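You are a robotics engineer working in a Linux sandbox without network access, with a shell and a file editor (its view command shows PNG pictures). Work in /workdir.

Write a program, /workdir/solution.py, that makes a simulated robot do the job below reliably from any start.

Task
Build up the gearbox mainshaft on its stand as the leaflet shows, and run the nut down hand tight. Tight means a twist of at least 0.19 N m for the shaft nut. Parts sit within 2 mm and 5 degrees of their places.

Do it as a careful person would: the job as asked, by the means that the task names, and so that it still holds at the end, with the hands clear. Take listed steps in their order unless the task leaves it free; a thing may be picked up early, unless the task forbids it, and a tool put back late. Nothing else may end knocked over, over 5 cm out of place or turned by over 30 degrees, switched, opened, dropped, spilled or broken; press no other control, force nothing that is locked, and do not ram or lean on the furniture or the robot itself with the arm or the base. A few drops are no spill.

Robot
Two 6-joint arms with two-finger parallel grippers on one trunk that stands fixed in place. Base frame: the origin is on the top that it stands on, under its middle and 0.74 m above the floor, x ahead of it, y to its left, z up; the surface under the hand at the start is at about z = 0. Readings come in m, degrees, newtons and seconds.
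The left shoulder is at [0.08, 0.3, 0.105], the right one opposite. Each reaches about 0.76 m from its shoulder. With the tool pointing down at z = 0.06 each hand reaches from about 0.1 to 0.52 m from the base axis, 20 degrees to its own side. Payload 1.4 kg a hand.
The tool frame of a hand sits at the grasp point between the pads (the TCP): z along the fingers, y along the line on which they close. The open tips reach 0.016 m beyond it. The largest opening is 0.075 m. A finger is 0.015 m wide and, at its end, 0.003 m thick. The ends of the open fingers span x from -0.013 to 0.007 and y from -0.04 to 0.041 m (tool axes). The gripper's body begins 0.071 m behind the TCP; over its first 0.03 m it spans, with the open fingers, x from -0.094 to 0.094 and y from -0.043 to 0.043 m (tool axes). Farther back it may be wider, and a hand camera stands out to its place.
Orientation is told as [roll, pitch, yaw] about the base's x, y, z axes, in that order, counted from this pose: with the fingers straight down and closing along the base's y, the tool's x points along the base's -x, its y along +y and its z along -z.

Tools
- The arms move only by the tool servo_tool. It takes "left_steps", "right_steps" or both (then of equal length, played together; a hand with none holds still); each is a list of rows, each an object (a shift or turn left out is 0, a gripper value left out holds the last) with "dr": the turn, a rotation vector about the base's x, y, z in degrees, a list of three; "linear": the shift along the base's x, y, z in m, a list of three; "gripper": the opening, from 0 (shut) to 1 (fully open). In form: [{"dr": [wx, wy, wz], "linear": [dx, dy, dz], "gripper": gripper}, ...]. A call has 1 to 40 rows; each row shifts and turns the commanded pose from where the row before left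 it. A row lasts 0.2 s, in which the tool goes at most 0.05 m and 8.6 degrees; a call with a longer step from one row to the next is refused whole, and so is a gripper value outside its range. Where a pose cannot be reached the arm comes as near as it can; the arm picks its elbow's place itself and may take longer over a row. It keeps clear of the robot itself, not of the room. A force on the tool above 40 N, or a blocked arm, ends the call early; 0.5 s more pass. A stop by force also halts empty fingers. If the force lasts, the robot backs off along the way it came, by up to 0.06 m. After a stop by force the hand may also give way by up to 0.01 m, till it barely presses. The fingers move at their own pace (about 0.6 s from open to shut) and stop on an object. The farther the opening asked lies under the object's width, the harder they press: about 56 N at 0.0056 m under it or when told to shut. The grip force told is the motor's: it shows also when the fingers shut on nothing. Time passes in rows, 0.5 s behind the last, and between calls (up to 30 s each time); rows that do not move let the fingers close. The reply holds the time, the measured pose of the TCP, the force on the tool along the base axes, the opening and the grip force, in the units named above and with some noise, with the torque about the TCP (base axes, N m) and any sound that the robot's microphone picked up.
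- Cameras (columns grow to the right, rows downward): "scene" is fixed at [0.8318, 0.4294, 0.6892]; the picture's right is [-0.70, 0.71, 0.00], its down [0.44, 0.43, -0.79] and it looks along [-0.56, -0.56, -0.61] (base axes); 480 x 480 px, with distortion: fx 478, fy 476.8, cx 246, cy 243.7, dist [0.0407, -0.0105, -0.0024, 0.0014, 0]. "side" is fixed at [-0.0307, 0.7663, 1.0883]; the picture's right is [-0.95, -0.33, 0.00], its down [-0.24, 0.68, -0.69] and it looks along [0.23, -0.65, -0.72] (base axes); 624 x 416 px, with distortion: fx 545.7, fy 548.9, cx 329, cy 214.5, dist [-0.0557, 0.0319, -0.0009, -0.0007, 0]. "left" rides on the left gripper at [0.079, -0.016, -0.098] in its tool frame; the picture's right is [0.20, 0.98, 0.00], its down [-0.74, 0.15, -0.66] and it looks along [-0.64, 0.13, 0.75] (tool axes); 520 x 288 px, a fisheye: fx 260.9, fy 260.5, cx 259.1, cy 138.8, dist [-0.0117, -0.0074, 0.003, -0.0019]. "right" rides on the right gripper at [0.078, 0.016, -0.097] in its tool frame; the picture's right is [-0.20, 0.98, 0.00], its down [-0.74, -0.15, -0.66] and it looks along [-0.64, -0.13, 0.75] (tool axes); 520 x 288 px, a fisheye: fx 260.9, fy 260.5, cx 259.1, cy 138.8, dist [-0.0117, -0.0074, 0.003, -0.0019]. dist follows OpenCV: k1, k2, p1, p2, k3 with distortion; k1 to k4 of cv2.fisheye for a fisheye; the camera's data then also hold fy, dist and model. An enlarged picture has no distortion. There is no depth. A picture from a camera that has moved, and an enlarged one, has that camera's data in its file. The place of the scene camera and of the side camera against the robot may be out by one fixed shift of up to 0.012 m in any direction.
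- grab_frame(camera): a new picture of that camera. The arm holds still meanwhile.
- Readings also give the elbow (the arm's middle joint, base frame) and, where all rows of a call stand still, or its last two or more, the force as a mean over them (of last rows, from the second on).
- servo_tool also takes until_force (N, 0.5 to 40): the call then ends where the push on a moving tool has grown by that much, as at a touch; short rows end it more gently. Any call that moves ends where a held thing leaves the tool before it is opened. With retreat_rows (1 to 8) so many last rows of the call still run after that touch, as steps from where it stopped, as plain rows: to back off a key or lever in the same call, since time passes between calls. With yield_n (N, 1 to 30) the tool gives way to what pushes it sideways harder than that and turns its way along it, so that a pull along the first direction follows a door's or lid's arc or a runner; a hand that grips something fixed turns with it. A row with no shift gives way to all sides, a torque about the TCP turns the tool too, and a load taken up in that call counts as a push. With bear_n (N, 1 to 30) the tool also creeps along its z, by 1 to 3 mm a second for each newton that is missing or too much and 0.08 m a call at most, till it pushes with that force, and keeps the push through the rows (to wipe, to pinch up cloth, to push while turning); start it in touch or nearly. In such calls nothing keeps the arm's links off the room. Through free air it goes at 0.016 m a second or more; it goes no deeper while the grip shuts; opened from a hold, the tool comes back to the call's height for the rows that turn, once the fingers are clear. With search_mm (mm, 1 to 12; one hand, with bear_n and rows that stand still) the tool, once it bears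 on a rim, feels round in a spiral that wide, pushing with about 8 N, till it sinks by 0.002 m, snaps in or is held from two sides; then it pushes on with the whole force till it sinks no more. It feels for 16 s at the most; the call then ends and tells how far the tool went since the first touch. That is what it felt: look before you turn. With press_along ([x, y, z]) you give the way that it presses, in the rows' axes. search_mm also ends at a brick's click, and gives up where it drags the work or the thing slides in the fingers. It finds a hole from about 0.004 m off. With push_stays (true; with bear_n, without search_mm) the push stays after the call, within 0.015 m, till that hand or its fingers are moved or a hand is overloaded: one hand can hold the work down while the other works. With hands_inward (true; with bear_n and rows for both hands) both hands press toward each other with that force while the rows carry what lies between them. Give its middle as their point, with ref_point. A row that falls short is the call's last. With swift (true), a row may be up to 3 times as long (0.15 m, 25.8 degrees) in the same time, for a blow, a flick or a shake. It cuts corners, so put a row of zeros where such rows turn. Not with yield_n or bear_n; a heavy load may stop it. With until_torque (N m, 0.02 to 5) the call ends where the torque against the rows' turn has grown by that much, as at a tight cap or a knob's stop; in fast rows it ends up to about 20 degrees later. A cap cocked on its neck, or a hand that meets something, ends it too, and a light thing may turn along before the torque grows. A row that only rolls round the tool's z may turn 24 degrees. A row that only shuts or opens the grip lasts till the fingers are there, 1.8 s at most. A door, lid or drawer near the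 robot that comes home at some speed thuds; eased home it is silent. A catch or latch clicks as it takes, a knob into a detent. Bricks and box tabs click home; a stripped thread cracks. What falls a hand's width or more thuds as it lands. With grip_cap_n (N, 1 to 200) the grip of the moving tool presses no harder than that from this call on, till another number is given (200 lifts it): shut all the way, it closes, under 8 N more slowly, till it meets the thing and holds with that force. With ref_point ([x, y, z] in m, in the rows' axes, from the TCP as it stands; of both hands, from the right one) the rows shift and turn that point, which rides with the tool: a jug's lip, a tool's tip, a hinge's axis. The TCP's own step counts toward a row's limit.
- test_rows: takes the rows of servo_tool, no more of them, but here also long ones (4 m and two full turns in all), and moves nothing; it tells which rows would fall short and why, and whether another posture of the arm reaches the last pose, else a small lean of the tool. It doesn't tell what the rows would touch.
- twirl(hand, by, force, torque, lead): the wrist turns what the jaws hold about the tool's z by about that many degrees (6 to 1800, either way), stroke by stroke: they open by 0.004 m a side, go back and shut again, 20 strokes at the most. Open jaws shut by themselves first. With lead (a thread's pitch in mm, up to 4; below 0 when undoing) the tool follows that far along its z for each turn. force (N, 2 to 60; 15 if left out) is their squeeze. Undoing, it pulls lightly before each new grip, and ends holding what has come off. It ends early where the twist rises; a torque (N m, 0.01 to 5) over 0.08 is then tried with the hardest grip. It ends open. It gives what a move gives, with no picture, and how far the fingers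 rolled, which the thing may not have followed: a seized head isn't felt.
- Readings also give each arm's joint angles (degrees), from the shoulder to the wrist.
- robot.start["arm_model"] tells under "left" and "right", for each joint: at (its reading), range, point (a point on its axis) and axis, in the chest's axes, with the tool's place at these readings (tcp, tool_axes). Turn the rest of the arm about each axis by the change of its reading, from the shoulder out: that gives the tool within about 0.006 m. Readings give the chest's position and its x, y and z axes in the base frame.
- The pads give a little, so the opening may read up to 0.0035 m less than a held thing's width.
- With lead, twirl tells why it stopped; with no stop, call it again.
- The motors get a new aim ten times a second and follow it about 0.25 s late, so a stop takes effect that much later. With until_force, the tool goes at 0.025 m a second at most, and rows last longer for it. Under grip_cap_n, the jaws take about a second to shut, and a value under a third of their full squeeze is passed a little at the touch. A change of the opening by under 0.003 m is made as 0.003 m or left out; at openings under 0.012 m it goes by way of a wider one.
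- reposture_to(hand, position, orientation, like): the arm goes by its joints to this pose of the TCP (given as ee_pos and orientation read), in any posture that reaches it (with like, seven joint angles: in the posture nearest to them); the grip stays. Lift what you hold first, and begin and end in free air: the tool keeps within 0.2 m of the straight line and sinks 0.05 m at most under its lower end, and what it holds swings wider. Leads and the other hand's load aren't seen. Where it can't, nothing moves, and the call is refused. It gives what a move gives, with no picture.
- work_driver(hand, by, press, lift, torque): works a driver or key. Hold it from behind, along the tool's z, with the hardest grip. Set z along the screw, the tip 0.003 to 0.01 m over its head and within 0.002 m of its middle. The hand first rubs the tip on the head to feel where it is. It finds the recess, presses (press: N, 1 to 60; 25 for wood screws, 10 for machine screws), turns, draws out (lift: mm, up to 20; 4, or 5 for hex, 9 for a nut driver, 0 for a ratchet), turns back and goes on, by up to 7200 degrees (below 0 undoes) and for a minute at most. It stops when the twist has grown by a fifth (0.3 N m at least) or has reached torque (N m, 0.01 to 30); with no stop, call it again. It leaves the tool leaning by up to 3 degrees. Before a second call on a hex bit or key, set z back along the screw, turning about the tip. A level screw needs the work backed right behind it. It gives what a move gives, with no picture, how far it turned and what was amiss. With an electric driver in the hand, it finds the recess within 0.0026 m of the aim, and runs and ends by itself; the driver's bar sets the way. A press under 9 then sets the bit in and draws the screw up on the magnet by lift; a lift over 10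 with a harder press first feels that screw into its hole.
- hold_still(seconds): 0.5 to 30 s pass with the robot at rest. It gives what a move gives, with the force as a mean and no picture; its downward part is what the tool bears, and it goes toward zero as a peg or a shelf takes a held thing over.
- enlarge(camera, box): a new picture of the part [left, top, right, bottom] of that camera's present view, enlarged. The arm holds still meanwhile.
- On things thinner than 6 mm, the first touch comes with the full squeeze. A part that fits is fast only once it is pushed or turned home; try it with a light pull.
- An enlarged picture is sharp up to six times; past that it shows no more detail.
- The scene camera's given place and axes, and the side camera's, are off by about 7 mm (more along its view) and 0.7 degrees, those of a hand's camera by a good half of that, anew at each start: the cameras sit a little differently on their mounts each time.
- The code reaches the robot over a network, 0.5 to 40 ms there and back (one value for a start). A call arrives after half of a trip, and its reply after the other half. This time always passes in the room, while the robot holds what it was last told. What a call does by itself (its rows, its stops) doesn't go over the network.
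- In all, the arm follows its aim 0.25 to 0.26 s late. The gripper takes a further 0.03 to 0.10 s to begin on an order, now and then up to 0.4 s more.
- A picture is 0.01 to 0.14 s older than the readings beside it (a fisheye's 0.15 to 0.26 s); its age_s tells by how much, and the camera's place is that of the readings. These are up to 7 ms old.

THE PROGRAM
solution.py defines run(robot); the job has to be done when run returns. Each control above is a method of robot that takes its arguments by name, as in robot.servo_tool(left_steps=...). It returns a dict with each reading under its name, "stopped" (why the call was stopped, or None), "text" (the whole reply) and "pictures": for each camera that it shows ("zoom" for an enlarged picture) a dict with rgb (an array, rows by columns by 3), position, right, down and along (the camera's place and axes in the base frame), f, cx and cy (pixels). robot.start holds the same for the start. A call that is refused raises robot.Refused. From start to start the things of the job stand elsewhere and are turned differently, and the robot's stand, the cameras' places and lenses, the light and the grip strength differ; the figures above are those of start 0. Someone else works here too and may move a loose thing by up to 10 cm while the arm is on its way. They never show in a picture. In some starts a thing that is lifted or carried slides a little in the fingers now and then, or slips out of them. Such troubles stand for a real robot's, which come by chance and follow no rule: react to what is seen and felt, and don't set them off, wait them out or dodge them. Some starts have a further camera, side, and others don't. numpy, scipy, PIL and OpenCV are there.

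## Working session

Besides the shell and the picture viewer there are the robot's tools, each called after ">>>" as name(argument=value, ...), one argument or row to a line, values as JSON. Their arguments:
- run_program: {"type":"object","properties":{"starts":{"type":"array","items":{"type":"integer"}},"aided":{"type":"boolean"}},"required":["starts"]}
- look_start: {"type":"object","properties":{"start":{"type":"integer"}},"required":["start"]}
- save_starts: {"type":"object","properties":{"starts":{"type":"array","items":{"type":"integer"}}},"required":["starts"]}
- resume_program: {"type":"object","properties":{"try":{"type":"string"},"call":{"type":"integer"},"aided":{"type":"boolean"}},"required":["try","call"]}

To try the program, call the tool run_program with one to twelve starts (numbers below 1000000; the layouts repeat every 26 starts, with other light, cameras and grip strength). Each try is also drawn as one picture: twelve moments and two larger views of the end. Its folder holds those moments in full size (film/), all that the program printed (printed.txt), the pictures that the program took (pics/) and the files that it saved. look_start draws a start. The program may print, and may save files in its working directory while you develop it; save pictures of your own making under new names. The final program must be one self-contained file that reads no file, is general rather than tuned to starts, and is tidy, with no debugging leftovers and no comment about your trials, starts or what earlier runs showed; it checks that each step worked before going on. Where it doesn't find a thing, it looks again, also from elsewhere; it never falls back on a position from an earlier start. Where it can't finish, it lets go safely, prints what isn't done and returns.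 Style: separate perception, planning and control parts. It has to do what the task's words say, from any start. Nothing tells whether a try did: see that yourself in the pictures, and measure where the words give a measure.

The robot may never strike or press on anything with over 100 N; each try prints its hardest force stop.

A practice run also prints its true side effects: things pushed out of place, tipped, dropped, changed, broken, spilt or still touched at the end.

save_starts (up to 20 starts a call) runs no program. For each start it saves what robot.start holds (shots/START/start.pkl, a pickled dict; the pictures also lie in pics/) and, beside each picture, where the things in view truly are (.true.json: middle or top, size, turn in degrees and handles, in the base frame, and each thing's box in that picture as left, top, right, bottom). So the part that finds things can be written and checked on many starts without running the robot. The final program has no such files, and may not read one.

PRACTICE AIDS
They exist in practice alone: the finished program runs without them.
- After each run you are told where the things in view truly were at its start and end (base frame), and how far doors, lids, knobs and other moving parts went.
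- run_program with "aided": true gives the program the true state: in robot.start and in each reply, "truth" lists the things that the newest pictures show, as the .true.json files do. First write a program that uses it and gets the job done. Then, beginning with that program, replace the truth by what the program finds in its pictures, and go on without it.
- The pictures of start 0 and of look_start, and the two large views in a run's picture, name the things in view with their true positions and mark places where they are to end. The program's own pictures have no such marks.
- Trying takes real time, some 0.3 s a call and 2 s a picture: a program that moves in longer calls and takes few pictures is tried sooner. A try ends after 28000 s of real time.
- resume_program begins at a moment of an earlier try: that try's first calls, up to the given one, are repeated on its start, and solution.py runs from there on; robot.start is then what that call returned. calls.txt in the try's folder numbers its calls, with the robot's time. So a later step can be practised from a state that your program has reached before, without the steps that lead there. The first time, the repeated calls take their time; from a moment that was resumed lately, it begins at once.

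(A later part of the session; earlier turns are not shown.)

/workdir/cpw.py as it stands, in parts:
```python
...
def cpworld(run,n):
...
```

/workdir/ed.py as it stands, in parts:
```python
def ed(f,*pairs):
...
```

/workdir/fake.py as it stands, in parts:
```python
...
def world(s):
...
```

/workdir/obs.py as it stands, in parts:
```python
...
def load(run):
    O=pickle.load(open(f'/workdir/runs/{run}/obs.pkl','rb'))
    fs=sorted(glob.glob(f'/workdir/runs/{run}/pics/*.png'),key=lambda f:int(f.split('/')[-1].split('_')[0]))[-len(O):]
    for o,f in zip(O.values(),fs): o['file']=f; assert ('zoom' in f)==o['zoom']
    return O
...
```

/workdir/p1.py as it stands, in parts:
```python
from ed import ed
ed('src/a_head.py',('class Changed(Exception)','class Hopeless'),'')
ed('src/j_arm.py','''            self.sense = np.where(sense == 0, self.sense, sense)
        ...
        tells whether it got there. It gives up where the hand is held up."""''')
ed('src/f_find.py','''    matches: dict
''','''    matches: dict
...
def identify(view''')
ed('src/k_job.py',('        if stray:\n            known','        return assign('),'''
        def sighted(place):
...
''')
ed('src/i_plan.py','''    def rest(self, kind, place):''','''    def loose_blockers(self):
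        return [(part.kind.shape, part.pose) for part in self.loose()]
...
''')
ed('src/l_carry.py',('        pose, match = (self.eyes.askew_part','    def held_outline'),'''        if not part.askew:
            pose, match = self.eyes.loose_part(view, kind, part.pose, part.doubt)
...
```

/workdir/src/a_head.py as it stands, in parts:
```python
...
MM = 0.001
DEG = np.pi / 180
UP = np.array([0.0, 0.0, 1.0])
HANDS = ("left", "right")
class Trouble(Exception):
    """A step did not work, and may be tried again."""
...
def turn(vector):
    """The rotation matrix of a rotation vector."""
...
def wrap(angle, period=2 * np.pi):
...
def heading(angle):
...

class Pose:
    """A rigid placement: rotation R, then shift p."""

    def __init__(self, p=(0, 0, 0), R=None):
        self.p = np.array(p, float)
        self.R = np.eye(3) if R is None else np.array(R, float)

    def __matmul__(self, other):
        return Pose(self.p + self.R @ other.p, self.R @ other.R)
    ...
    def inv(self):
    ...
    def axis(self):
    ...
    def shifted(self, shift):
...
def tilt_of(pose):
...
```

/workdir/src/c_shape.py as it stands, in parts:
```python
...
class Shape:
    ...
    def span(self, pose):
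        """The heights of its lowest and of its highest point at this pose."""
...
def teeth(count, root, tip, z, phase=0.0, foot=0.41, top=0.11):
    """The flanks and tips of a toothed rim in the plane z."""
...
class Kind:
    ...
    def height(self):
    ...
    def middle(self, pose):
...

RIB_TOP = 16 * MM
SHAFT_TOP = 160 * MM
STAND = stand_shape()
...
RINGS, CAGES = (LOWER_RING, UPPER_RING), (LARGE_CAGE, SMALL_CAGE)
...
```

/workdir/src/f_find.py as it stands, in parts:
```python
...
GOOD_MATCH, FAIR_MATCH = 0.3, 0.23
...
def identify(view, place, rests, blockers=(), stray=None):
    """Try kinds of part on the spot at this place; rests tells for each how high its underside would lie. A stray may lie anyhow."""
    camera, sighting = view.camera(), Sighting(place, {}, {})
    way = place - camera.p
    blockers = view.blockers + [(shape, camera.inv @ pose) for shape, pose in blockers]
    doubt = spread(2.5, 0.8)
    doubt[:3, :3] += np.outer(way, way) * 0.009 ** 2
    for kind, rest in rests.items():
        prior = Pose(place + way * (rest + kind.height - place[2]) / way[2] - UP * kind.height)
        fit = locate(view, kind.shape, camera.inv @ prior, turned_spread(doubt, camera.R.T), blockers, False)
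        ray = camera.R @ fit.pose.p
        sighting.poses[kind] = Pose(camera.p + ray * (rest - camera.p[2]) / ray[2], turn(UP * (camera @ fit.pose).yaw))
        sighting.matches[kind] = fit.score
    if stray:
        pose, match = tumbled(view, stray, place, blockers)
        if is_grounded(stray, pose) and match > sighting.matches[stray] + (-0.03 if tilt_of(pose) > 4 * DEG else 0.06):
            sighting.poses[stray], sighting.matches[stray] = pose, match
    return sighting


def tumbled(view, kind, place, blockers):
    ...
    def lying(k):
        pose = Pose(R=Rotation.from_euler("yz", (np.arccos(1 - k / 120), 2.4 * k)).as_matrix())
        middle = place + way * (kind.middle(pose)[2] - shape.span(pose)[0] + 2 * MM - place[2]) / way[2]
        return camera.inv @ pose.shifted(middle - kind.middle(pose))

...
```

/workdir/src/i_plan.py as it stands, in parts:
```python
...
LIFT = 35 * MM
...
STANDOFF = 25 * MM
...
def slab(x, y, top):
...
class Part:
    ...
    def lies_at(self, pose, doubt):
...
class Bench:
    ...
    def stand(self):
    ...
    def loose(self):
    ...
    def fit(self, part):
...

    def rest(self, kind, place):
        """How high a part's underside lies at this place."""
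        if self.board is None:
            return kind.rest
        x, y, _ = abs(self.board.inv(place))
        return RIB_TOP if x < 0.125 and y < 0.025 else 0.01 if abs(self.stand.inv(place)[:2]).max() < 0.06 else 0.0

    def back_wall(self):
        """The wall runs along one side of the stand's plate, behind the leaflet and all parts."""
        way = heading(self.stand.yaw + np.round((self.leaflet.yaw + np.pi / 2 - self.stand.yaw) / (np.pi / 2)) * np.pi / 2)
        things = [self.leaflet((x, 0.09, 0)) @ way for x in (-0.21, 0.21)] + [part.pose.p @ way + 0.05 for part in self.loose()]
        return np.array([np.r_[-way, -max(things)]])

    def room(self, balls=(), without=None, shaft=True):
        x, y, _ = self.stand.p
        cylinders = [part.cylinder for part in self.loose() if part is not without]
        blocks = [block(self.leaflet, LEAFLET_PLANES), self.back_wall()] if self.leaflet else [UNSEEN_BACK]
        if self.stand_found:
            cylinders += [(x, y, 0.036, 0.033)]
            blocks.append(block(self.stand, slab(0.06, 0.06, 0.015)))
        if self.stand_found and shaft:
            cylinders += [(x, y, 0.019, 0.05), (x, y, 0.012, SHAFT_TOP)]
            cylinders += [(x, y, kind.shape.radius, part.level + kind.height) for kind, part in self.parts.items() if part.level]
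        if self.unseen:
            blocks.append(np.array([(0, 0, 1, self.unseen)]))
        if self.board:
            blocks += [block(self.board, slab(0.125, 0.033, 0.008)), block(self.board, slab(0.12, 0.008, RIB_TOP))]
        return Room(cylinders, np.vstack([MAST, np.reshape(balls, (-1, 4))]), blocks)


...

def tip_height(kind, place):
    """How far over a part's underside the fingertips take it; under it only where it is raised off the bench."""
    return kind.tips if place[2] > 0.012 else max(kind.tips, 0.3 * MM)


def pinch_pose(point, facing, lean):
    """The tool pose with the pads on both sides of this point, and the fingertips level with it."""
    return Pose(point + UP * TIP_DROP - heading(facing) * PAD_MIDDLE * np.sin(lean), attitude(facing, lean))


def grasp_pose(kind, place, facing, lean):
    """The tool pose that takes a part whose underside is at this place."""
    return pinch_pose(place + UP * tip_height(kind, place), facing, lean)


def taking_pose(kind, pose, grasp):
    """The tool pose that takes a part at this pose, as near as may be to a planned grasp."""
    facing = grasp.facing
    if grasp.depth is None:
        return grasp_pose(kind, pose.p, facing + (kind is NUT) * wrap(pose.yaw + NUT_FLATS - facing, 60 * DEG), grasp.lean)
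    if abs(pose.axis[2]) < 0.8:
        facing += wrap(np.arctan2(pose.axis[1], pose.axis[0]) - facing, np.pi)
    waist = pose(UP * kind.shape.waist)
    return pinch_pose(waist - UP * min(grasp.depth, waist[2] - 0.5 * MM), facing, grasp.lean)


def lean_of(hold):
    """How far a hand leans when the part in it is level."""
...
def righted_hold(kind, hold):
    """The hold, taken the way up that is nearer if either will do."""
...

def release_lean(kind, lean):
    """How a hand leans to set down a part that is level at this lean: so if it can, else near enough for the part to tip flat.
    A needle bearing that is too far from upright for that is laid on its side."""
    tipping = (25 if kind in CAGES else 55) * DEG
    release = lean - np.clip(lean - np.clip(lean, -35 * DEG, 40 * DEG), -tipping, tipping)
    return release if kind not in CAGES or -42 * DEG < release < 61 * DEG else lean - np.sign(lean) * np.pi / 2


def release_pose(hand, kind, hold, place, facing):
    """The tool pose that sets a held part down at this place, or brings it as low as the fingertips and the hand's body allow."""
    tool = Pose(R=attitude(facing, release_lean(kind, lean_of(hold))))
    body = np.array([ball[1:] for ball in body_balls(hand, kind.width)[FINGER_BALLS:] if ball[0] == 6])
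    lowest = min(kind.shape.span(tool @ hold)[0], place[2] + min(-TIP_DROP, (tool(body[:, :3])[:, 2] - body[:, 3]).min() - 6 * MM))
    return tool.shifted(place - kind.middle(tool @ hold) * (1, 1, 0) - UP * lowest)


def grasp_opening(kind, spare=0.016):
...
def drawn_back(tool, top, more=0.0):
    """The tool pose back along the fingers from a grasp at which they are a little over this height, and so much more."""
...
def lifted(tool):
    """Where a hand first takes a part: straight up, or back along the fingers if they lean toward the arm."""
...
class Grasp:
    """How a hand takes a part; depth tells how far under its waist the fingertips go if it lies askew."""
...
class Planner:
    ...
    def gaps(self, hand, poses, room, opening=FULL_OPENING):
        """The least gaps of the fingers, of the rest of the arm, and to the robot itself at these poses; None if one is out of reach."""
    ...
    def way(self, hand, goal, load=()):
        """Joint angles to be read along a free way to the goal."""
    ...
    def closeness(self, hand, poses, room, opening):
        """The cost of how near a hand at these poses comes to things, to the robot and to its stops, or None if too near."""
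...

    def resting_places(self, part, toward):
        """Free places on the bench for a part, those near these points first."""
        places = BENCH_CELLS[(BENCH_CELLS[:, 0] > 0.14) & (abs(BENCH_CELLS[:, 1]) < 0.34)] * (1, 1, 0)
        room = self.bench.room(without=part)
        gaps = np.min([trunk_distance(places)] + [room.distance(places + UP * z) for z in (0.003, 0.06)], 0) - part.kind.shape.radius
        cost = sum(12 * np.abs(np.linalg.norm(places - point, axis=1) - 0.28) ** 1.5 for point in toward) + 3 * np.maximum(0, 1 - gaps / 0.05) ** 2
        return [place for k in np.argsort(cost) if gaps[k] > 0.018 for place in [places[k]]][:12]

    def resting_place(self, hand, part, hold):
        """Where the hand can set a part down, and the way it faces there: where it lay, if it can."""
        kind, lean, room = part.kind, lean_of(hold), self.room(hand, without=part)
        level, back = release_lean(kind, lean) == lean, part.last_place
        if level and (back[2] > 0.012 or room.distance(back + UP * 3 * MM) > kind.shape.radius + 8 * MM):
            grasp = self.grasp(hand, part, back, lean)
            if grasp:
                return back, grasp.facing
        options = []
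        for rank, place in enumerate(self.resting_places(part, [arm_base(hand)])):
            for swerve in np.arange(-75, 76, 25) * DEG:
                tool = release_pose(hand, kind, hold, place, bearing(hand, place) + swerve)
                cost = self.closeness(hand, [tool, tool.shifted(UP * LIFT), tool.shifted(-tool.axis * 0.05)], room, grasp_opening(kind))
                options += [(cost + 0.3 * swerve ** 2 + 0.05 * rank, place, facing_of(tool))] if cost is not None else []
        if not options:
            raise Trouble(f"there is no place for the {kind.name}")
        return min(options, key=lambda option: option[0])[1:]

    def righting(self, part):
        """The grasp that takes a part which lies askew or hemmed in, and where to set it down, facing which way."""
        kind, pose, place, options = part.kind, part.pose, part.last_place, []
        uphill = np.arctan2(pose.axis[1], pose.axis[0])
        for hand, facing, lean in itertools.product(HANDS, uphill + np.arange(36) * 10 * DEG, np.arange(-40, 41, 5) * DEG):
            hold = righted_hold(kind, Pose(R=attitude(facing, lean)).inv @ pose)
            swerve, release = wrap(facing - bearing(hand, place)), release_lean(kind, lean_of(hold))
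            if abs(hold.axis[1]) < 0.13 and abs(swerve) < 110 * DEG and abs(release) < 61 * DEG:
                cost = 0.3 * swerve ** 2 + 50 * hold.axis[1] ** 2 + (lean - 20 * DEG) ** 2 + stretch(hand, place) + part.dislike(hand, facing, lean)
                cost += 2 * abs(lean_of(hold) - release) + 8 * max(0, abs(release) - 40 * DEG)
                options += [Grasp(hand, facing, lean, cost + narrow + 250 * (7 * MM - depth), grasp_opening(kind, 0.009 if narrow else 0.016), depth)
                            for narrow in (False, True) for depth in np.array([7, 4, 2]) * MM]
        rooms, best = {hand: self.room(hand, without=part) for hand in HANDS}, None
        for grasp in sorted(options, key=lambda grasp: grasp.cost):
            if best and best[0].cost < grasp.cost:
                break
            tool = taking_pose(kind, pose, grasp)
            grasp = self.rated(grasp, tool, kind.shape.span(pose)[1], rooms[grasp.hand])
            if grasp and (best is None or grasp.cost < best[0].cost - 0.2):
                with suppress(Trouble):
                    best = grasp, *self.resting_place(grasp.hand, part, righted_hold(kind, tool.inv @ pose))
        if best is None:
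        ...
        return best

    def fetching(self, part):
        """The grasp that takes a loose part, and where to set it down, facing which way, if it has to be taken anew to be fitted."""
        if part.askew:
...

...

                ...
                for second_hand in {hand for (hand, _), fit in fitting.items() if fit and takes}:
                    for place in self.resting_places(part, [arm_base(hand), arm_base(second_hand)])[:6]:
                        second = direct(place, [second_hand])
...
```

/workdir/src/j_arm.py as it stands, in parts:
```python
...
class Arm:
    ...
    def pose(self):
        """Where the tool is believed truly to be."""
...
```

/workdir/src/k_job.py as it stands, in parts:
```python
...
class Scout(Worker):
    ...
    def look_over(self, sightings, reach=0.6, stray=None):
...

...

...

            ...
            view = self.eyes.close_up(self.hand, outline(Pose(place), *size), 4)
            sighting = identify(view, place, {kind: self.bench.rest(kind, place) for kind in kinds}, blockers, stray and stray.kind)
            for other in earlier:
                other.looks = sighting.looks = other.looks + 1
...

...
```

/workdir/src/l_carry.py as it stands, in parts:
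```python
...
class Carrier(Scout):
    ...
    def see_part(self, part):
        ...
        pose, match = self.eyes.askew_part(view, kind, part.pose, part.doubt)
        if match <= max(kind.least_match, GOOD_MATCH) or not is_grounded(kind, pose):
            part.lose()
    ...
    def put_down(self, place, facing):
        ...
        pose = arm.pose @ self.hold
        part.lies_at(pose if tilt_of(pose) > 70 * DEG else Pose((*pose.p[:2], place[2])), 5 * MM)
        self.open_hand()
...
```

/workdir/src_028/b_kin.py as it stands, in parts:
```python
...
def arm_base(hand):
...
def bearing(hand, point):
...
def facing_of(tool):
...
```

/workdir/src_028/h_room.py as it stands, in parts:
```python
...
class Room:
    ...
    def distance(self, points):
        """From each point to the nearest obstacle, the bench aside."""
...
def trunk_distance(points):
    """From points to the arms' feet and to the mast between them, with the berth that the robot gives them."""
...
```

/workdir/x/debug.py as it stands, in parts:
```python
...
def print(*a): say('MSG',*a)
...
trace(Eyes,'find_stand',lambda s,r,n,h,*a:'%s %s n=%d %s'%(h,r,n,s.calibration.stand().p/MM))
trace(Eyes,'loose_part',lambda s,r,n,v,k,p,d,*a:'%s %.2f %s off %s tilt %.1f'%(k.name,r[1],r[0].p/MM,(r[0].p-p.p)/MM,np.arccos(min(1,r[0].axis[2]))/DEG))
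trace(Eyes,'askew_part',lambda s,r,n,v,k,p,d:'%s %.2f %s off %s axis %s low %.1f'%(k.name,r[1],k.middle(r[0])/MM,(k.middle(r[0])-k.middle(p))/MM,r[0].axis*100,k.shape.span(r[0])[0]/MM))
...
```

```bash
cd /workdir && grep "fetching\|put_down\|askew\|held" runs/031_start174/trace.txt | sed -n 8,30p | cut -c1-200; cat > t58.py <<'E'
from cpw import *
for run,n,kind in (('031_start156',123,WASHER),('031_start163',667,UPPER_RING),('031_start180',911,UPPER_RING)):
    B,PL,F=cpworld(run,n); part=B.parts[kind]; pose=part.pose; place=part.last_place
    up=np.arctan2(pose.axis[1],pose.axis[0])
    print(run,'place',place,'board',B.board.inv(place),'tilt %.1f'%(tilt_of(pose)/DEG),'span',kind.shape.span(pose),'axis %.0f'%(up/DEG),'board yaw %.0f'%(B.board.yaw/DEG),{h:(round(bearing(h,place)/DEG),round(np.linalg.norm(place-arm_base(h)),3)) for h in HANDS},'stand',B.stand.p)
    print(' near',[(p.kind.name,np.round(B.board.inv(p.last_place)[:2],3)) for p in B.loose() if p is not part and np.linalg.norm(p.last_place-place)<.15])
    for h in HANDS:
        room=PL.room(h,without=part)
        for off in range(0,360,30):
            sw=wrap(up+off*DEG-bearing(h,place))
            if abs(sw)>110*DEG: continue
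            row=[]
            for lean in range(-20,41,20):
                g=Grasp(h,up+off*DEG,lean*DEG,0,grasp_opening(kind,.009),.002)
                tool=pinch_pose(pose(UP*kind.shape.waist)-UP*.002,g.facing,g.lean); top=kind.shape.span(pose)[1]
                r=PL.gaps(h,[tool,drawn_back(tool,top),drawn_back(tool,top,STANDOFF),lifted(tool)],room,g.opening)
                row.append('%d:%s'%(lean,'-' if r is None else '/'.join('%.0f'%(x/MM) for x in r)))
            print('  ',h,off,'sw %.0f'%(sw/DEG),'roll %.2f'%(tool.inv@pose).axis[1],' '.join(row))
E
python3 t58.py
```

```text
  178s #149 fetching [302.6 149.    0. ] right facing=61.6 lean=35.0 cost=1.2 opening=58.0 
  206s #177 held 0.63 [ 7.1  0.  16. ] lean 34.8 roll -0.3 yaw 61.4 change [0.5 0.  0.2] 0.2 deg w40.5
  211s #180 held 0.60 [ 7.1  0.  16. ] lean 34.7 roll -0.3 yaw 61.4 change [ 0. -0.  0.] 0.1 deg w40.5
  222s #193 held 0.63 [ 7.  -0.  16.2] lean 34.7 roll -0.2 yaw 61.3 change [-0.1 -0.   0.2] 0.1 deg w40.5
  233s #204 fetching [ 425.1 -113.7    0. ] right facing=-3.0 lean=30.0 cost=0.5 opening=47.1 
  252s #225 held 0.48 [13.3 -0.1 30.3] lean 30.2 roll 0.2 yaw 0.4 change [ 0.7 -0.   0.1] 0.2 deg w30.6
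  276s #242 fetching [483.9 -73.8  15.9] right facing=24.6 lean=20.0 cost=4.6 opening=47.1 depth=7.0 (array([ 0.4, -0.3,  0. ]), np.float64(0.09966865249116304))
  292s #247 askew_part large needle bearing 0.51 [498.  -67.7  17.3] off [1.3 0.3 1.4] axis [91.1 41.2  1. ] low 1.7
  295s #250 askew_part large needle bearing 0.46 [498.5 -68.3  16.5] off [ 0.5 -0.6 -0.9] axis [91.2 41.1  0.8] low 0.8
  310s #267 >put_down [ 360. -270.    0.] facing 6 lean -70 -> 20
  314s #270 held 0.53 [-11.6   0.   14.5] lean -69.9 roll -0.1 yaw -178.1 change [0.7 0.1 0.4] 0.5 deg w30.6
  323s #278 askew_part large needle bearing 0.51 [ 356.9 -266.4   16.2] off [-1.7  3.2  0. ] axis [-99.5 -10.    0.6] low 0.6
  323s #278 fetching [ 370.9 -265.    16.1] right facing=5.7 lean=20.0 cost=3.1 opening=47.1 depth=7.0 (array([ 0.4, -0.3,  0. ]), np.float64(0.09966865249116302))
  326s #283 askew_part large needle bearing 0.48 [ 358.  -265.8   16.4] off [1.1 0.7 0.2] axis [-99.5 -10.1   0.3] low 0.8
  328s #286 askew_part large needle bearing 0.49 [ 358.9 -266.1   16.6] off [ 0.9 -0.3  0.2] axis [-99.5 -10.3  -0.2] low 1.0
  336s #293 >put_down [ 360. -270.    0.] facing 6 lean -70 -> 20
  336s #296 held 0.51 [-11.6   0.   14.3] lean -69.8 roll 0.1 yaw -178.6 change [0.9 0.  0. ] 0.3 deg w30.9
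  346s #306 askew_part large needle bearing 0.54 [ 358.2 -275.7   16.3] off [-0.7 -5.7  0.1] axis [-99.5  -9.7   0.4] low 0.7
  346s #306 fetching [ 372.2 -274.4   16.2] right facing=5.6 lean=20.0 cost=3.1 opening=47.1 depth=7.0 (array([ 0.4, -0.3,  0. ]), np.float64(0.09966865249116304))
  350s #311 askew_part large needle bearing 0.51 [ 358.9 -275.6   16.3] off [0.7 0.1 0. ] axis [-99.6  -9.4   0.1] low 0.7
  352s #314 askew_part large needle bearing 0.48 [ 360.2 -275.5   17. ] off [1.3 0.2 0.8] axis [-99.6  -9.4  -0.4] low 1.4
  363s #327 >put_down [ 360. -270.    0.] facing 6 lean -70 -> 20
  364s #330 held 0.51 [-11.6   0.1  15.9] lean -69.7 roll -0.3 yaw 179.6 change [1.1 0.1 0.7] 0.3 deg w30.9
031_start156 place [0.2757 0.0477 0.    ] board [-0.0402  0.036   0.    ] tilt 0.0 span (np.float64(0.0), np.float64(0.004999999999999999)) axis 0 board yaw -88 {'left': (-49, np.float64(0.332)), 'right': (58, np.float64(0.409))} stand [ 0.3008 -0.2013  0.    ]
 near [('lower synchro ring', array([0.001, 0.001])), ('selector sleeve', array([-0.019,  0.149])), ('upper synchro ring', array([0.086, 0.   ]))]
   left 0 sw 49 roll 0.00 -20:-5/28/132 0:-5/58/151 20:-4/57/98 40:-3/23/46
   left 30 sw 79 roll 0.00 -20:-6/31/173 0:-6/59/167 20:-6/54/122 40:-5/24/82
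   left 60 sw 109 roll 0.00 -20:-6/36/167 0:-6/64/165 20:- 40:-
   left 210 sw -101 roll 0.00 -20:-6/32/78 0:-6/56/119 20:-6/67/158 40:-
   left 240 sw -71 roll 0.00 -20:-8/29/112 0:-7/56/134 20:-6/56/156 40:-5/24/168
   left 270 sw -41 roll 0.00 -20:- 0:-7/56/128 20:-6/54/136 40:-5/24/123
   left 300 sw -11 roll 0.00 -20:- 0:-7/57/110 20:-6/54/106 40:-5/16/64
   left 330 sw 19 roll 0.00 -20:- 0:-6/57/129 20:-8/54/116 40:-9/11/69
   right 0 sw -58 roll 0.00 -20:- 0:-5/58/157 20:-4/55/108 40:-3/8/60
   right 30 sw -28 roll 0.00 -20:- 0:-6/59/134 20:-6/54/102 40:-5/24/56
   right 60 sw 2 roll 0.00 -20:- 0:-6/64/105 20:-6/52/142 40:-5/16/117
   right 90 sw 32 roll 0.00 -20:- 0:-7/64/118 20:-6/46/158 40:-5/1/160
   right 120 sw 62 roll 0.00 -20:- 0:-7/61/122 20:-6/54/161 40:-7/24/174
   right 150 sw 92 roll 0.00 -20:-9/36/80 0:-9/57/123 20:-8/52/154 40:-7/23/152
   right 330 sw -88 roll 0.00 -20:-6/28/172 0:-6/57/153 20:-8/54/101 40:-9/22/51
031_start163 place [ 0.1635 -0.0684  0.    ] board [0.1224 0.0233 0.    ] tilt 168.3 span (np.float64(0.0002697695976946069), np.float64(0.017401608072588934)) axis 117 board yaw -118 {'left': (-74, np.float64(0.383)), 'right': (66, np.float64(0.254))} stand [ 0.3005 -0.1004  0.    ]
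 near [('spacer', array([0.259, 0.025]))]
   left 60 sw -109 roll -0.18 -20:-6/38/-10 0:-7/26/30 20:- 40:-
   left 90 sw -79 roll -0.20 -20:-9/24/19 0:-10/63/37 20:-10/52/60 40:-9/-12/86
   left 120 sw -49 roll -0.18 -20:- 0:-5/68/56 20:-5/58/73 40:-5/12/80
   left 150 sw -19 roll -0.10 -20:- 0:3/60/47 20:4/58/68 40:2/20/60
   left 180 sw 11 roll 0.00 -20:- 0:1/33/62 20:2/53/50 40:2/28/27
   left 210 sw 41 roll 0.10 -20:- 0:-2/17/62 20:-2/29/12 40:-1/28/-32
   left 240 sw 71 roll 0.18 -20:-10/-32/100 0:-5/19/79 20:-4/48/43 40:-3/28/9
   left 270 sw 101 roll 0.20 -20:-10/-27/88 0:-10/23/86 20:-10/53/54 40:-
   right 0 sw 51 roll -0.00 -20:-0/40/9 0:-0/68/31 20:1/59/60 40:3/18/74
   right 30 sw 81 roll -0.10 -20:-2/38/-10 0:-2/36/34 20:-2/14/70 40:-1/-17/95
   right 210 sw -99 roll 0.10 -20:-17/-38/93 0:-2/17/74 20:-2/49/30 40:-
   right 240 sw -69 roll 0.18 -20:-10/-17/100 0:-5/19/62 20:-4/29/17 40:-3/26/-21
   right 270 sw -39 roll 0.20 -20:-10/12/88 0:-10/24/82 20:-10/53/61 40:-9/28/42
   right 300 sw -9 roll 0.18 -20:-6/40/78 0:-6/55/75 20:-6/59/41 40:-5/19/-7
   right 330 sw 21 roll 0.10 -20:-1/40/54 0:1/68/58 20:1/61/44 40:4/23/4
031_start180 place [ 0.2817 -0.0227  0.    ] board [0.0877 0.0563 0.    ] tilt 171.1 span (np.float64(-0.00046158832998803665), np.float64(0.014413765703381624)) axis 177 board yaw -94 {'left': (-56, np.float64(0.392)), 'right': (51, np.float64(0.355))} stand [ 0.3    -0.1515  0.    ]
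 near [('shaft nut', array([0.112, 0.099]))]
   left 30 sw -97 roll -0.08 -20:-1/34/88 0:-1/11/123 20:-1/42/155 40:-
   left 60 sw -67 roll -0.13 -20:-6/-6/102 0:-5/-7/144 20:-4/42/159 40:-3/26/178
   left 90 sw -37 roll -0.16 -20:- 0:-4/-12/127 20:-4/48/166 40:-3/10/161
   left 120 sw -7 roll -0.13 -20:- 0:-4/2/108 20:-4/45/145 40:-3/10/102
   left 150 sw 23 roll -0.08 -20:- 0:1/22/131 20:2/42/110 40:2/23/71
   left 180 sw 53 roll 0.00 -20:- 0:11/48/158 20:12/35/105 40:9/26/51
   left 210 sw 83 roll 0.08 -20:-5/54/168 0:-2/64/177 20:1/20/126 40:2/18/75
   right 150 sw -84 roll -0.08 -20:1/19/172 0:1/22/178 20:2/42/138 40:2/18/105
   right 180 sw -54 roll 0.00 -20:- 0:11/49/156 20:12/52/103 40:9/26/48
   right 210 sw -24 roll 0.08 -20:- 0:-2/64/136 20:1/50/116 40:2/21/82
   right 240 sw 6 roll 0.13 -20:- 0:-5/57/111 20:-4/51/121 40:-3/22/73
   right 270 sw 36 roll 0.16 -20:- 0:-4/19/125 20:-4/-10/142 40:-3/-8/128
   right 300 sw 66 roll 0.13 -20:-4/38/125 0:-4/10/140 20:-4/-27/158 40:-3/-21/177
   right 330 sw 96 roll 0.08 -20:-0/38/86 0:-1/37/124 20:-0/37/158 40:-
```

```bash
cd /workdir && cat > t59.py <<'E'
from lib import *
import sys
ims=[]
for run in ('031_start156','031_start163','031_start180'):
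    fs=sorted(glob.glob(f'runs/{run}/pics/*.png'),key=lambda f:int(f.split('/')[-1].split('_')[0]))
    z=[f for f in fs if 'zoom' not in f][-1]; k=fs.index(z)
    row=[]
    for f in fs[k:k+4]:
        im=cv2.imread(f)[::-1,::-1]; im=cv2.resize(im,(int(im.shape[1]*260/im.shape[0]),260)); row.append((255*(im/255.)**.75).astype(np.uint8))
    r=np.hstack(row); ims.append(np.pad(r,((0,0),(0,1260-r.shape[1]),(0,0))))
cv2.imwrite('v/a.png',np.vstack(ims))
E
python3 t59.py
```

```text
(no output)
```

View /workdir/v/a.png

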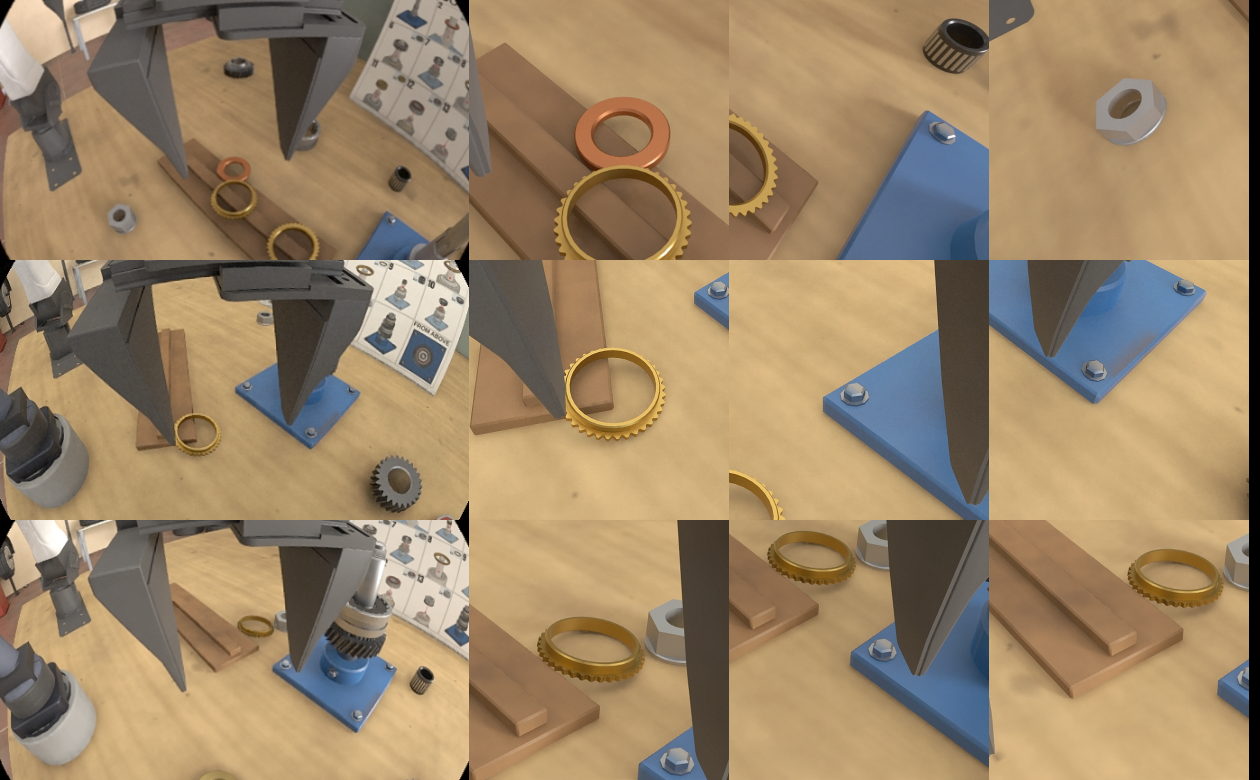

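```bash
cd /workdir && cat > t60.py <<'E'
from cpw import *
B,PL,F=cpworld('031_start174',431); kind=LARGE_CAGE; part=B.parts[kind]; pose=part.pose; place=part.last_place
up=np.arctan2(pose.axis[1],pose.axis[0]); print(place,up/DEG,[(p.kind.name,np.round(p.last_place[:2],3)) for p in B.loose()],B.stand.p)
h='right'; room=PL.room(h,without=part)
for off in (0,180):
    for lean in range(-40,41,5):
        g=Grasp(h,up+off*DEG,lean*DEG,0,grasp_opening(kind,.016),.007); tool=taking_pose(kind,pose,g); top=kind.shape.span(pose)[1]
        r=PL.gaps(h,[tool,drawn_back(tool,top),drawn_back(tool,top,STANDOFF),lifted(tool)],room,g.opening)
        if r:
            hold=righted_hold(kind,tool.inv@pose)
            try: rp=PL.resting_place(h,part,hold)
            except Trouble: rp=None
            print(off,lean,np.array(r)/MM,lean_of(hold)/DEG,release_lean(kind,lean_of(hold))/DEG,rp)
print(np.array(PL.resting_places(part,[arm_base(h)]))[:,:2].tolist())
E
python3 t60.py
```

```text
[ 0.3562 -0.2713  0.    ] -174.030782955367 [('large needle bearing', array([ 0.356, -0.271])), ('large gear', array([ 0.329, -0.021])), ('lower synchro ring', array([0.143, 0.002])), ('synchro hub', array([ 0.419, -0.191])), ('selector sleeve', array([0.422, 0.119])), ('upper synchro ring', array([ 0.159, -0.08 ])), ('small needle bearing', array([ 0.298, -0.319])), ('small gear', array([ 0.241, -0.404])), ('spacer', array([ 0.257, -0.535])), ('ball bearing', array([ 0.194, -0.298])), ('shaft nut', array([0.312, 0.324]))] [ 0.3003 -0.151   0.    ]
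180 -10 [12.4905 61.377  83.4491] 80.28996202798804 55.28996202798804 (array([ 0.39, -0.3 ,  0.  ]), np.float64(8.410780489584519e-16))
180 -5 [13.0527 68.0876 90.4881] 85.28996202798803 60.28996202798803 (array([ 0.39, -0.3 ,  0.  ]), np.float64(8.410780489584519e-16))
180 0 [14.1747 74.1747 93.9652] 90.28996202798803 0.2899620279880259 (array([ 0.36, -0.27,  0.  ]), np.float64(0.09966865249116302))
180 5 [15.1445 75.9316 94.1823] 95.28996202798803 5.289962027988033 (array([ 0.36, -0.27,  0.  ]), np.float64(0.09966865249116304))
180 10 [15.9547 72.7917 91.0714] -79.71003797201199 10.289962027988015 (array([ 0.36, -0.27,  0.  ]), np.float64(0.09966865249116302))
180 15 [16.5991 68.5636 85.0975] -74.71003797201196 15.289962027988034 (array([ 0.36, -0.27,  0.  ]), np.float64(0.09966865249116302))
180 20 [17.0728 63.7248 76.4556] -69.71003797201197 20.28996202798803 (array([ 0.36, -0.27,  0.  ]), np.float64(0.09966865249116302))
180 25 [17.3723 53.0071 65.2776] -64.71003797201197 -39.71003797201198 None
180 30 [17.4952 41.8035 51.678 ] -59.71003797201198 -35.0 None
180 35 [17.4407 32.6599 36.5185] -54.710037972011975 -35.0 None
180 40 [17.2091 20.5235 23.2104] -49.71003797201199 -35.0 None
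[[0.36, -0.2699999999999997], [0.39, -0.2999999999999997], [0.39, -0.32999999999999974], [0.39, -0.2699999999999997], [0.24, -0.02999999999999947], [0.24, 5.551115123125783e-16], [0.42000000000000004, -0.2999999999999997], [0.36, -0.2999999999999997], [0.42000000000000004, -0.32999999999999974], [0.36, -0.32999999999999974], [0.24, 0.030000000000000582], [0.42000000000000004, -0.2699999999999997]]
```

```bash
cd /workdir && for sn in "173 412" "180 442"; do set -- $sn; echo == $1; awk -v n=$2 '{k=substr($2,2)+0; if (k>n-24 && k<=n+16) print}' runs/031_start$1/trace.txt | cut -c1-170; done; echo; for f in runs/03[01]*/trace.txt; do grep -A12 "fetching \[.* 0\. \]" $f | grep -A6 "loose_part lower" | grep "grip 0.0" | sed "s|^|${f:5:12}|" | cut -c1-100; done; grep -B3 -A3 "not where" runs/031_start173/trace.txt | cut -c1-170
```

```text
== 173
  430s #390 visit right True [210.  -40.2 150. ]
  430s #396 note lower synchro ring[297.1  21.8   0. ] tilt 0 0.53
  430s #396 fetching [297.1  21.8   0. ] right facing=3.6 lean=25.0 cost=0.5 opening=64.7 
  449s #397 grip 64.7 F[-0.9 -2.8 -1.5] T[0.04, 0.01, 0.01] w64.2
  451s #401 loose_part lower synchro ring 0.39 [297.9  20.8   0.3] off [ 0.8 -1.1  0.3] tilt 0.3
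  454s #404 loose_part lower synchro ring 0.33 [297.3  22.    0.2] off [-0.6  1.3  0.2] tilt 0.4
  457s #408 settle True n=4 [ 0.4  0.4 -1.6] mm [ 0.2 -0.3 -0.1] deg
  459s #411 settle True n=1 [ 0.1  0.4 -0.4] mm [0.1 0.3 0.1] deg
  461s #412 grip 0.0 F[-2.9 -1.5  4.7] T[-0.02, 0.0, -0.05] w0.0
  461s #412 MSG the fingers did not close on the lower synchro ring; trying again
  461s #412 >recover lower synchro ring
  463s #413 grip 64.7 F[0.9 0.1 0. ] T[-0.01, 0.01, 0.03] w65.0
  464s #415 withdraw n=2
  464s #415 fetching [297.3  22.    0. ] right facing=-16.4 lean=20.0 cost=1.1 opening=64.7 
  465s #416 grip 64.7 F[ 0.5 -0.7 -1.9] T[0.03, 0.02, 0.02] w65.0
  467s #420 loose_part lower synchro ring 0.49 [319.3  28.6   0. ] off [22.   6.5  0. ] tilt 0.1
  469s #423 loose_part lower synchro ring 0.40 [319.5  28.7   0.1] off [0.3 0.1 0.1] tilt 0.2
  470s #424 settle True n=1 [-0.4  0.5  1.3] mm [ 0.2 -0.1  0.1] deg
  473s #427 settle True n=1 [ 0.1 -0.1  0.4] mm [ 0.1 -0.2  0. ] deg
  474s #428 grip 0.0 F[-1.8 -2.   3.9] T[0.05, 0.0, -0.04] w49.8
== 180
  432s #420 held 0.52 [ 3.1  0.  10.8] lean 33.9 roll -0.3 yaw -24.9 change [ 0.7  0.  -0.5] 0.4 deg w50.0
  435s #423 settle True n=1 [-0.7  0.9 -0.7] mm [0.1 0.4 0.2] deg
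  438s #426 grip 64.7 F[-2.9 -3.   9.1] T[0.25, 0.15, 0.13] w65.1
  441s #429 loose_part lower synchro ring 0.51 [393.5 330.8   0.7] off [-1.4 -0.9  0.7] tilt 0.2
  441s #429 fetching [393.5 330.8   0. ] left facing=5.3 lean=35.0 cost=1.7 opening=64.7 
  443s #430 grip 64.7 F[ 0.7 -1.  -2.4] T[-0.04, -0.01, 0.02] w65.1
  444s #434 loose_part lower synchro ring 0.49 [394.9 330.2   0.9] off [ 1.5 -0.6  0.9] tilt 0.3
  446s #437 loose_part lower synchro ring 0.47 [395.7 330.2   0.5] off [ 0.7 -0.1  0.5] tilt 0.3
  447s #438 settle True n=1 [0.  0.7 0.5] mm [-0.1 -0.1  0.3] deg
  449s #441 settle True n=1 [-0.6  0.3 -0.5] mm [-0.1  0.1  0.2] deg
  451s #442 grip 0.0 F[-1.9  0.7  0.9] T[-0.05, 0.05, -0.01] w0.0
  451s #442 MSG the fingers did not close on the lower synchro ring; trying again
  451s #442 >recover lower synchro ring
  452s #443 grip 64.7 F[-1.4  0.2  1. ] T[-0.05, 0.05, 0.08] w64.8
  453s #445 withdraw n=2
  453s #445 fetching [395.7 330.2   0. ] left facing=-24.9 lean=35.0 cost=1.8 opening=64.7 
  454s #446 grip 64.7 F[ 0.5  1.4 -0.2] T[0.01, -0.1, -0.06] w64.8
  457s #450 loose_part lower synchro ring 0.02 [398.3 328.    0.4] off [ 2.6 -2.2  0.4] tilt 0.1
  457s #450 askew_part lower synchro ring 0.00 [395.7 330.2   3.8] off [-0.  0.  0.] axis [  0.  -0. 100.] low 0.0
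  457s #450 MSG the lower synchro ring is not where it was; trying again
  457s #450 >recover lower synchro ring
  458s #451 grip 64.7 F[ 0.5 -0.7  1.1] T[0.03, 0.09, 0.05] w64.8
  459s #453 withdraw n=2
  462s #455 visit left True [360. 300. 150.]

030_start134  466s #430 grip 0.0 F[0.4 0.  3.4] T[-0.03, -0.04, -0.06] w44.2
030_start135  672s #547 grip 0.0 F[-0.2 -1.3  2.1] T[-0.02, -0.02, 0.04] w49.8
030_start139  630s #548 grip 0.0 F[-2.7 -3.8 -0.2] T[0.05, -0.08, -0.01] w49.8
030_start147  514s #450 grip 0.0 F[-3.2 -0.4  0.1] T[0.05, 0.05, -0.03] w0.0
030_start147  535s #475 grip 0.0 F[2.4 1.3 1.1] T[0.04, 0.09, -0.01] w44.4
030_start147  576s #505 grip 0.0 F[ 0.1 -1.7  5.2] T[-0.12, -0.07, 0.02] w50.0
030_start150  594s #519 grip 0.0 F[ 0.1 -0.5  2.5] T[-0.08, 0.02, -0.03] w0.0
030_start150  612s #540 grip 0.0 F[-0.8 -0.6  5.6] T[-0.01, 0.02, -0.05] w50.2
030_start154  518s #481 grip 0.0 F[-2.7 -0.9  0.7] T[-0.01, -0.06, -0.03] w49.9
031_start161  462s #412 grip 0.0 F[ 0.6 -1.6  5.1] T[-0.01, 0.16, 0.05] w49.9
031_start163  520s #478 grip 0.0 F[0.5 4.4 0. ] T[-0.04, -0.05, 0.0] w50.2
031_start173  461s #412 grip 0.0 F[-2.9 -1.5  4.7] T[-0.02, 0.0, -0.05] w0.0
031_start173  474s #428 grip 0.0 F[-1.8 -2.   3.9] T[0.05, 0.0, -0.04] w49.8
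031_start180  451s #442 grip 0.0 F[-1.9  0.7  0.9] T[-0.05, 0.05, -0.01] w0.0
031_start180  491s #479 grip 0.0 F[-2.1  1.4  0.4] T[-0.01, -0.02, -0.03] w50.0
  259s #218 grip 47.1 F[-2.1  0.4 -2.2] T[-0.07, 0.01, -0.02] w46.7
  262s #223 loose_part large needle bearing 0.01 [ 407.1 -499.8   -0.2] off [ 0.7 -0.4 -0.2] tilt 0.0
  262s #223 askew_part large needle bearing 0.01 [ 405.6 -499.    14.4] off [-0.8  0.4  0.4] axis [ -0.1   0.1 100. ] low 0.4
  262s #223 MSG the large needle bearing is not where it was; trying again
  262s #223 >recover large needle bearing
  265s #224 grip 47.1 F[ 3.2 -1.1  0.7] T[0.02, 0.06, -0.03] w46.7
  266s #226 withdraw n=2
--
  777s #718 grip 43.1 F[-3.4 -0.9 -0.9] T[-0.07, -0.06, 0.05] w42.6
  780s #722 askew_part small needle bearing 0.41 [ 350.  -309.9   19.4] off [-0.6 -0.2  5.7] axis [ 40.  -91.6  -0.4] low 5.8
  782s #725 askew_part small needle bearing 0.30 [ 350.4 -309.6   17. ] off [ 0.4  0.3 -2.4] axis [ 40.4 -91.5  -0.2] low 3.4
  782s #725 MSG the small needle bearing is not where it was; trying again
  782s #725 >recover small needle bearing
  783s #726 grip 43.1 F[ 3.3 -2.1 -1. ] T[-0.03, 0.01, 0.03] w42.6
  784s #728 withdraw n=2
```

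```bash
cd /workdir && grep -n "tip_height\|\.rest(" src/*.py x/*.py && cat > p2.py <<'E'
from ed import ed
ed('src/i_plan.py',('def tip_height','def pinch_pose'),'',
('def grasp_pose','def taking_pose'),'''def grasp_pose(kind, place, facing, lean):
    """The tool pose that takes a part whose underside is at this place. The fingertips cannot pass a thin part that lies
    on the bench, so it is taken with the pads' lowest corners, a ring above its teeth."""
    if kind.tips > 0 or place[2] > 0.012:
        return pinch_pose(place + UP * kind.tips, facing, lean)
    return pinch_pose(place + UP * (2.3 if kind in RINGS else 0.3) * MM + heading(facing) * np.sign(lean) * 1.8 * MM, facing, lean)


''',('def release_lean','def release_pose'),'''def release_lean(kind, lean):
    """How a hand leans to set down a part that is level at this lean: so if it can, else near enough for the part to tip flat.
    Failing that, a needle bearing is laid on its side, and another part is stood on its edge so that it topples the right way."""
    tipping, on_edge = np.array((25, 90) if kind in CAGES else (55, 80)) * DEG
    release = lean - np.clip(lean - np.clip(lean, -35 * DEG, 40 * DEG), -tipping, tipping)
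    return release if -42 * DEG < release < 61 * DEG else lean - np.sign(lean) * on_edge


''',('    def rest(self, kind, place)','    def back_wall'),'''    def rest(self, kind, place, eye):
        """How high the underside lies of a flat part that is seen from eye at this place: on the board's rib, on the
        board, on the stand's plate or on the bench."""
        if self.board is None:
            return kind.rest
        for support, size, level in ((self.board, (0.125, 0.02), RIB_TOP), (self.board, (0.13, 0.036), BOARD_TOP), (self.stand, (0.06, 0.06), 0.01)):
            if (abs(support.inv(on_level(eye, place, level + kind.height))[:2]) < size).all():
                return level
        return 0.0

''','slab(0.125, 0.033, 0.008)','slab(0.125, 0.033, BOARD_TOP)',
'''if gaps[k] > 0.018 for place in [places[k]]][:12]''','''if gaps[k] > 0.018][:count]''','return [place for k in np.argsort(cost)','return [places[k] for k in np.argsort(cost)',
'def resting_places(self, part, toward):','def resting_places(self, part, toward, count):',
'self.resting_places(part, [arm_base(hand), arm_base(second_hand)])[:6]','self.resting_places(part, [arm_base(hand), arm_base(second_hand)], 6)',
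('        options = []\n        for rank, place','    def righting'),'''        options = []
        for rank, place in enumerate(self.resting_places(part, [arm_base(hand)], 40)):
            if options and rank >= 12:
                break
            for swerve in np.arange(-100, 101, 25) * DEG:
                tool = release_pose(hand, kind, hold, place, bearing(hand, place) + swerve)
                cost = self.closeness(hand, [tool, tool.shifted(UP * LIFT), tool.shifted(-tool.axis * 0.05)], room, grasp_opening(kind))
                options += [(cost + 0.3 * swerve ** 2 + 0.05 * rank, place, facing_of(tool))] if cost is not None else []
        if not options:
            raise Trouble(f"there is no place for the {kind.name}")
        return min(options, key=lambda option: option[0])[1:]

''','np.arange(-40, 41, 5) * DEG):\n            hold','np.arange(-45, 46, 5) * DEG):\n            hold',
'cost += 2 * abs(lean_of(hold) - release) + 8 * max(0, abs(release) - 40 * DEG)','cost += 3.5 * (lean_of(hold) - release) ** 2 + 8 * max(0, abs(release) - 40 * DEG)')
ed('src/c_shape.py','RIB_TOP = 16 * MM\n','BOARD_TOP, RIB_TOP = 8 * MM, 16 * MM\n')
ed('src/a_head.py','class Pose:','''def on_level(eye, point, height):
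    """Where the line of sight from eye through a point is at this height."""
    return eye + (point - eye) * (height - eye[2]) / (point[2] - eye[2])


class Pose:''')
ed('src/f_find.py','prior = Pose(place + way * (rest + kind.height - place[2]) / way[2] - UP * kind.height)','prior = Pose(on_level(camera.p, place, rest + kind.height) - UP * kind.height)',
'''        ray = camera.R @ fit.pose.p
        sighting.poses[kind] = Pose(camera.p + ray * (rest - camera.p[2]) / ray[2], turn(UP * (camera @ fit.pose).yaw))
''','''        seen = camera @ fit.pose
        sighting.poses[kind] = Pose(on_level(camera.p, seen.p, rest), turn(UP * seen.yaw))
''','middle = place + way * (kind.middle(pose)[2] - shape.span(pose)[0] + 2 * MM - place[2]) / way[2]','middle = on_level(camera.p, place, kind.middle(pose)[2] - shape.span(pose)[0] + 2 * MM)')
ed('src/k_job.py','''            sighting = identify(view, place, {kind: self.bench.rest(kind, place) for kind in kinds}, blockers, stray and stray.kind)
''','''            rests = {kind: self.bench.rest(kind, place, view.camera().p) for kind in kinds}
            sighting = identify(view, place, rests, blockers, stray and stray.kind)
''')
ed('src/l_carry.py','if match <= max(kind.least_match, GOOD_MATCH) or not','if match <= kind.least_match or not','tilt_of(pose) > 70 * DEG','abs(pose.axis[2]) < 0.08')
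E
python3 p2.py && python3 build.py x/debug.py x/inject.py && cat > t61.py <<'E'
from cpw import *
from fake import world
import time
def show(PL,part):
    kind,P=part.kind,part.pose; t=time.time()
    try: g,pl,f=PL.fetching(part)
    except Trouble: return 'NONE %.0fs'%(time.time()-t)
    if pl is None: return 'direct %s l%.0f c%.1f'%(g.hand,g.lean/DEG,g.cost)
    h=righted_hold(kind,taking_pose(kind,P,g).inv@P); tool=release_pose(g.hand,kind,h,pl,f)
    return '%s l%.0f>%.0f t%.0f z%.0f c%.1f %.0fs'%(g.hand[0],g.lean/DEG,release_lean(kind,lean_of(h))/DEG,tilt_of(tool@h)/DEG,kind.shape.span(tool@h)[0]/MM,g.cost,time.time()-t)
for run,n,kind in (('031_start174',431,LARGE_CAGE),('031_start156',123,WASHER),('031_start163',667,UPPER_RING),('031_start180',911,UPPER_RING)):
    B,PL,F=cpworld(run,n); part=B.parts[kind]
    if kind is WASHER: part.lies_at(Pose((.271,.043,.008)),.005)
    print(run,show(PL,part))
rng=np.random.default_rng(3)
for s in range(0,26,3):
    B,PL=world(s); row=[]
    for kind in (UPPER_RING,LOWER_RING,SMALL_GEAR,LARGE_GEAR,NUT):
        part=B.parts[kind]; old=part.pose
        if old is None: continue
        for _ in range(300):
            m=B.stand.p+heading(rng.uniform(0,7))*rng.uniform(.07,.2)
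            if B.room(without=part).distance(m+UP*.003)>kind.shape.radius+.003 and trunk_distance(m)>.05: break
        P=Pose(R=turn(UP*rng.uniform(0,7))@turn((0,179.5*DEG,0))); P=P.shifted(m-kind.middle(P)*(1,1,0)-UP*kind.shape.span(P)[0]); part.lies_at(P,.005)
        row.append(show(PL,part)); part.lies_at(old,.005)
    print(s,' | '.join(row),flush=True)
E
timeout 560 python3 t61.py
```

```text
src/i_plan.py:150:def tip_height(kind, place):
src/i_plan.py:162:    return pinch_pose(place + UP * tip_height(kind, place), facing, lean)
src/k_job.py:100:            sighting = identify(view, place, {kind: self.bench.rest(kind, place) for kind in kinds}, blockers, stray and stray.kind)
2803 lines
031_start174 r l40>-35 t15 z-0 c0.4 0s
031_start156 direct right l40 c1.4
031_start163 l l45>-43 t80 z0 c9.2 0s
031_start180 r l45>-46 t80 z0 c8.9 0s
0 r l40>-60 t80 z16 c10.2 0s | l l45>-55 t80 z5 c11.6 0s | r l45>-55 t80 z0 c10.0 0s | r l-45>55 t80 z0 c11.8 13s | r l45>-55 t80 z11 c9.9 0s
3 r l45>-55 t80 z5 c10.0 0s | r l45>-55 t80 z4 c10.2 0s | r l45>-55 t80 z2 c10.5 0s | r l45>-55 t80 z0 c9.8 0s | l l45>-55 t80 z11 c10.2 0s
6 r l45>-55 t80 z4 c10.8 0s | l l45>-55 t80 z6 c10.4 0s | l l45>-55 t80 z2 c11.8 1s | l l45>-55 t80 z0 c9.6 0s | l l45>-55 t80 z12 c10.5 0s
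9 r l40>-60 t80 z15 c10.3 0s | r l40>-60 t80 z14 c10.5 0s | r l45>-55 t80 z-0 c9.9 0s | r l45>-55 t80 z0 c10.2 0s | r l45>-55 t80 z12 c9.9 0s
12 r l-40>60 t80 z19 c12.6 1s | r l45>-55 t80 z6 c10.0 0s | r l45>-55 t80 z2 c10.0 0s | r l45>-55 t80 z0 c9.1 0s | r l45>-55 t80 z12 c9.9 0s
15 l l45>-55 t80 z5 c10.2 1s | l l45>-55 t80 z4 c9.9 0s | l l45>-55 t80 z-0 c10.0 0s | l l45>-55 t80 z0 c9.1 0s | l l45>-55 t80 z12 c10.0 0s
18 r l-40>60 t80 z19 c14.4 1s | r l45>-55 t80 z4 c10.0 0s | r l45>-55 t80 z0 c10.1 0s | r l45>-55 t80 z0 c9.3 0s | r l45>-55 t80 z11 c10.0 0s
21 r l45>-55 t80 z6 c10.7 0s | r l45>-55 t80 z4 c10.9 0s | r l45>-55 t80 z-0 c10.0 0s | r l45>-55 t80 z0 c10.3 0s | r l45>-55 t80 z11 c10.0 0s
24 r l45>-55 t80 z7 c11.1 0s | r l45>-55 t80 z4 c10.0 0s | r l45>-55 t80 z0 c10.1 0s | r l45>-55 t80 z0 c9.2 0s | r l45>-55 t80 z11 c9.8 0s
```

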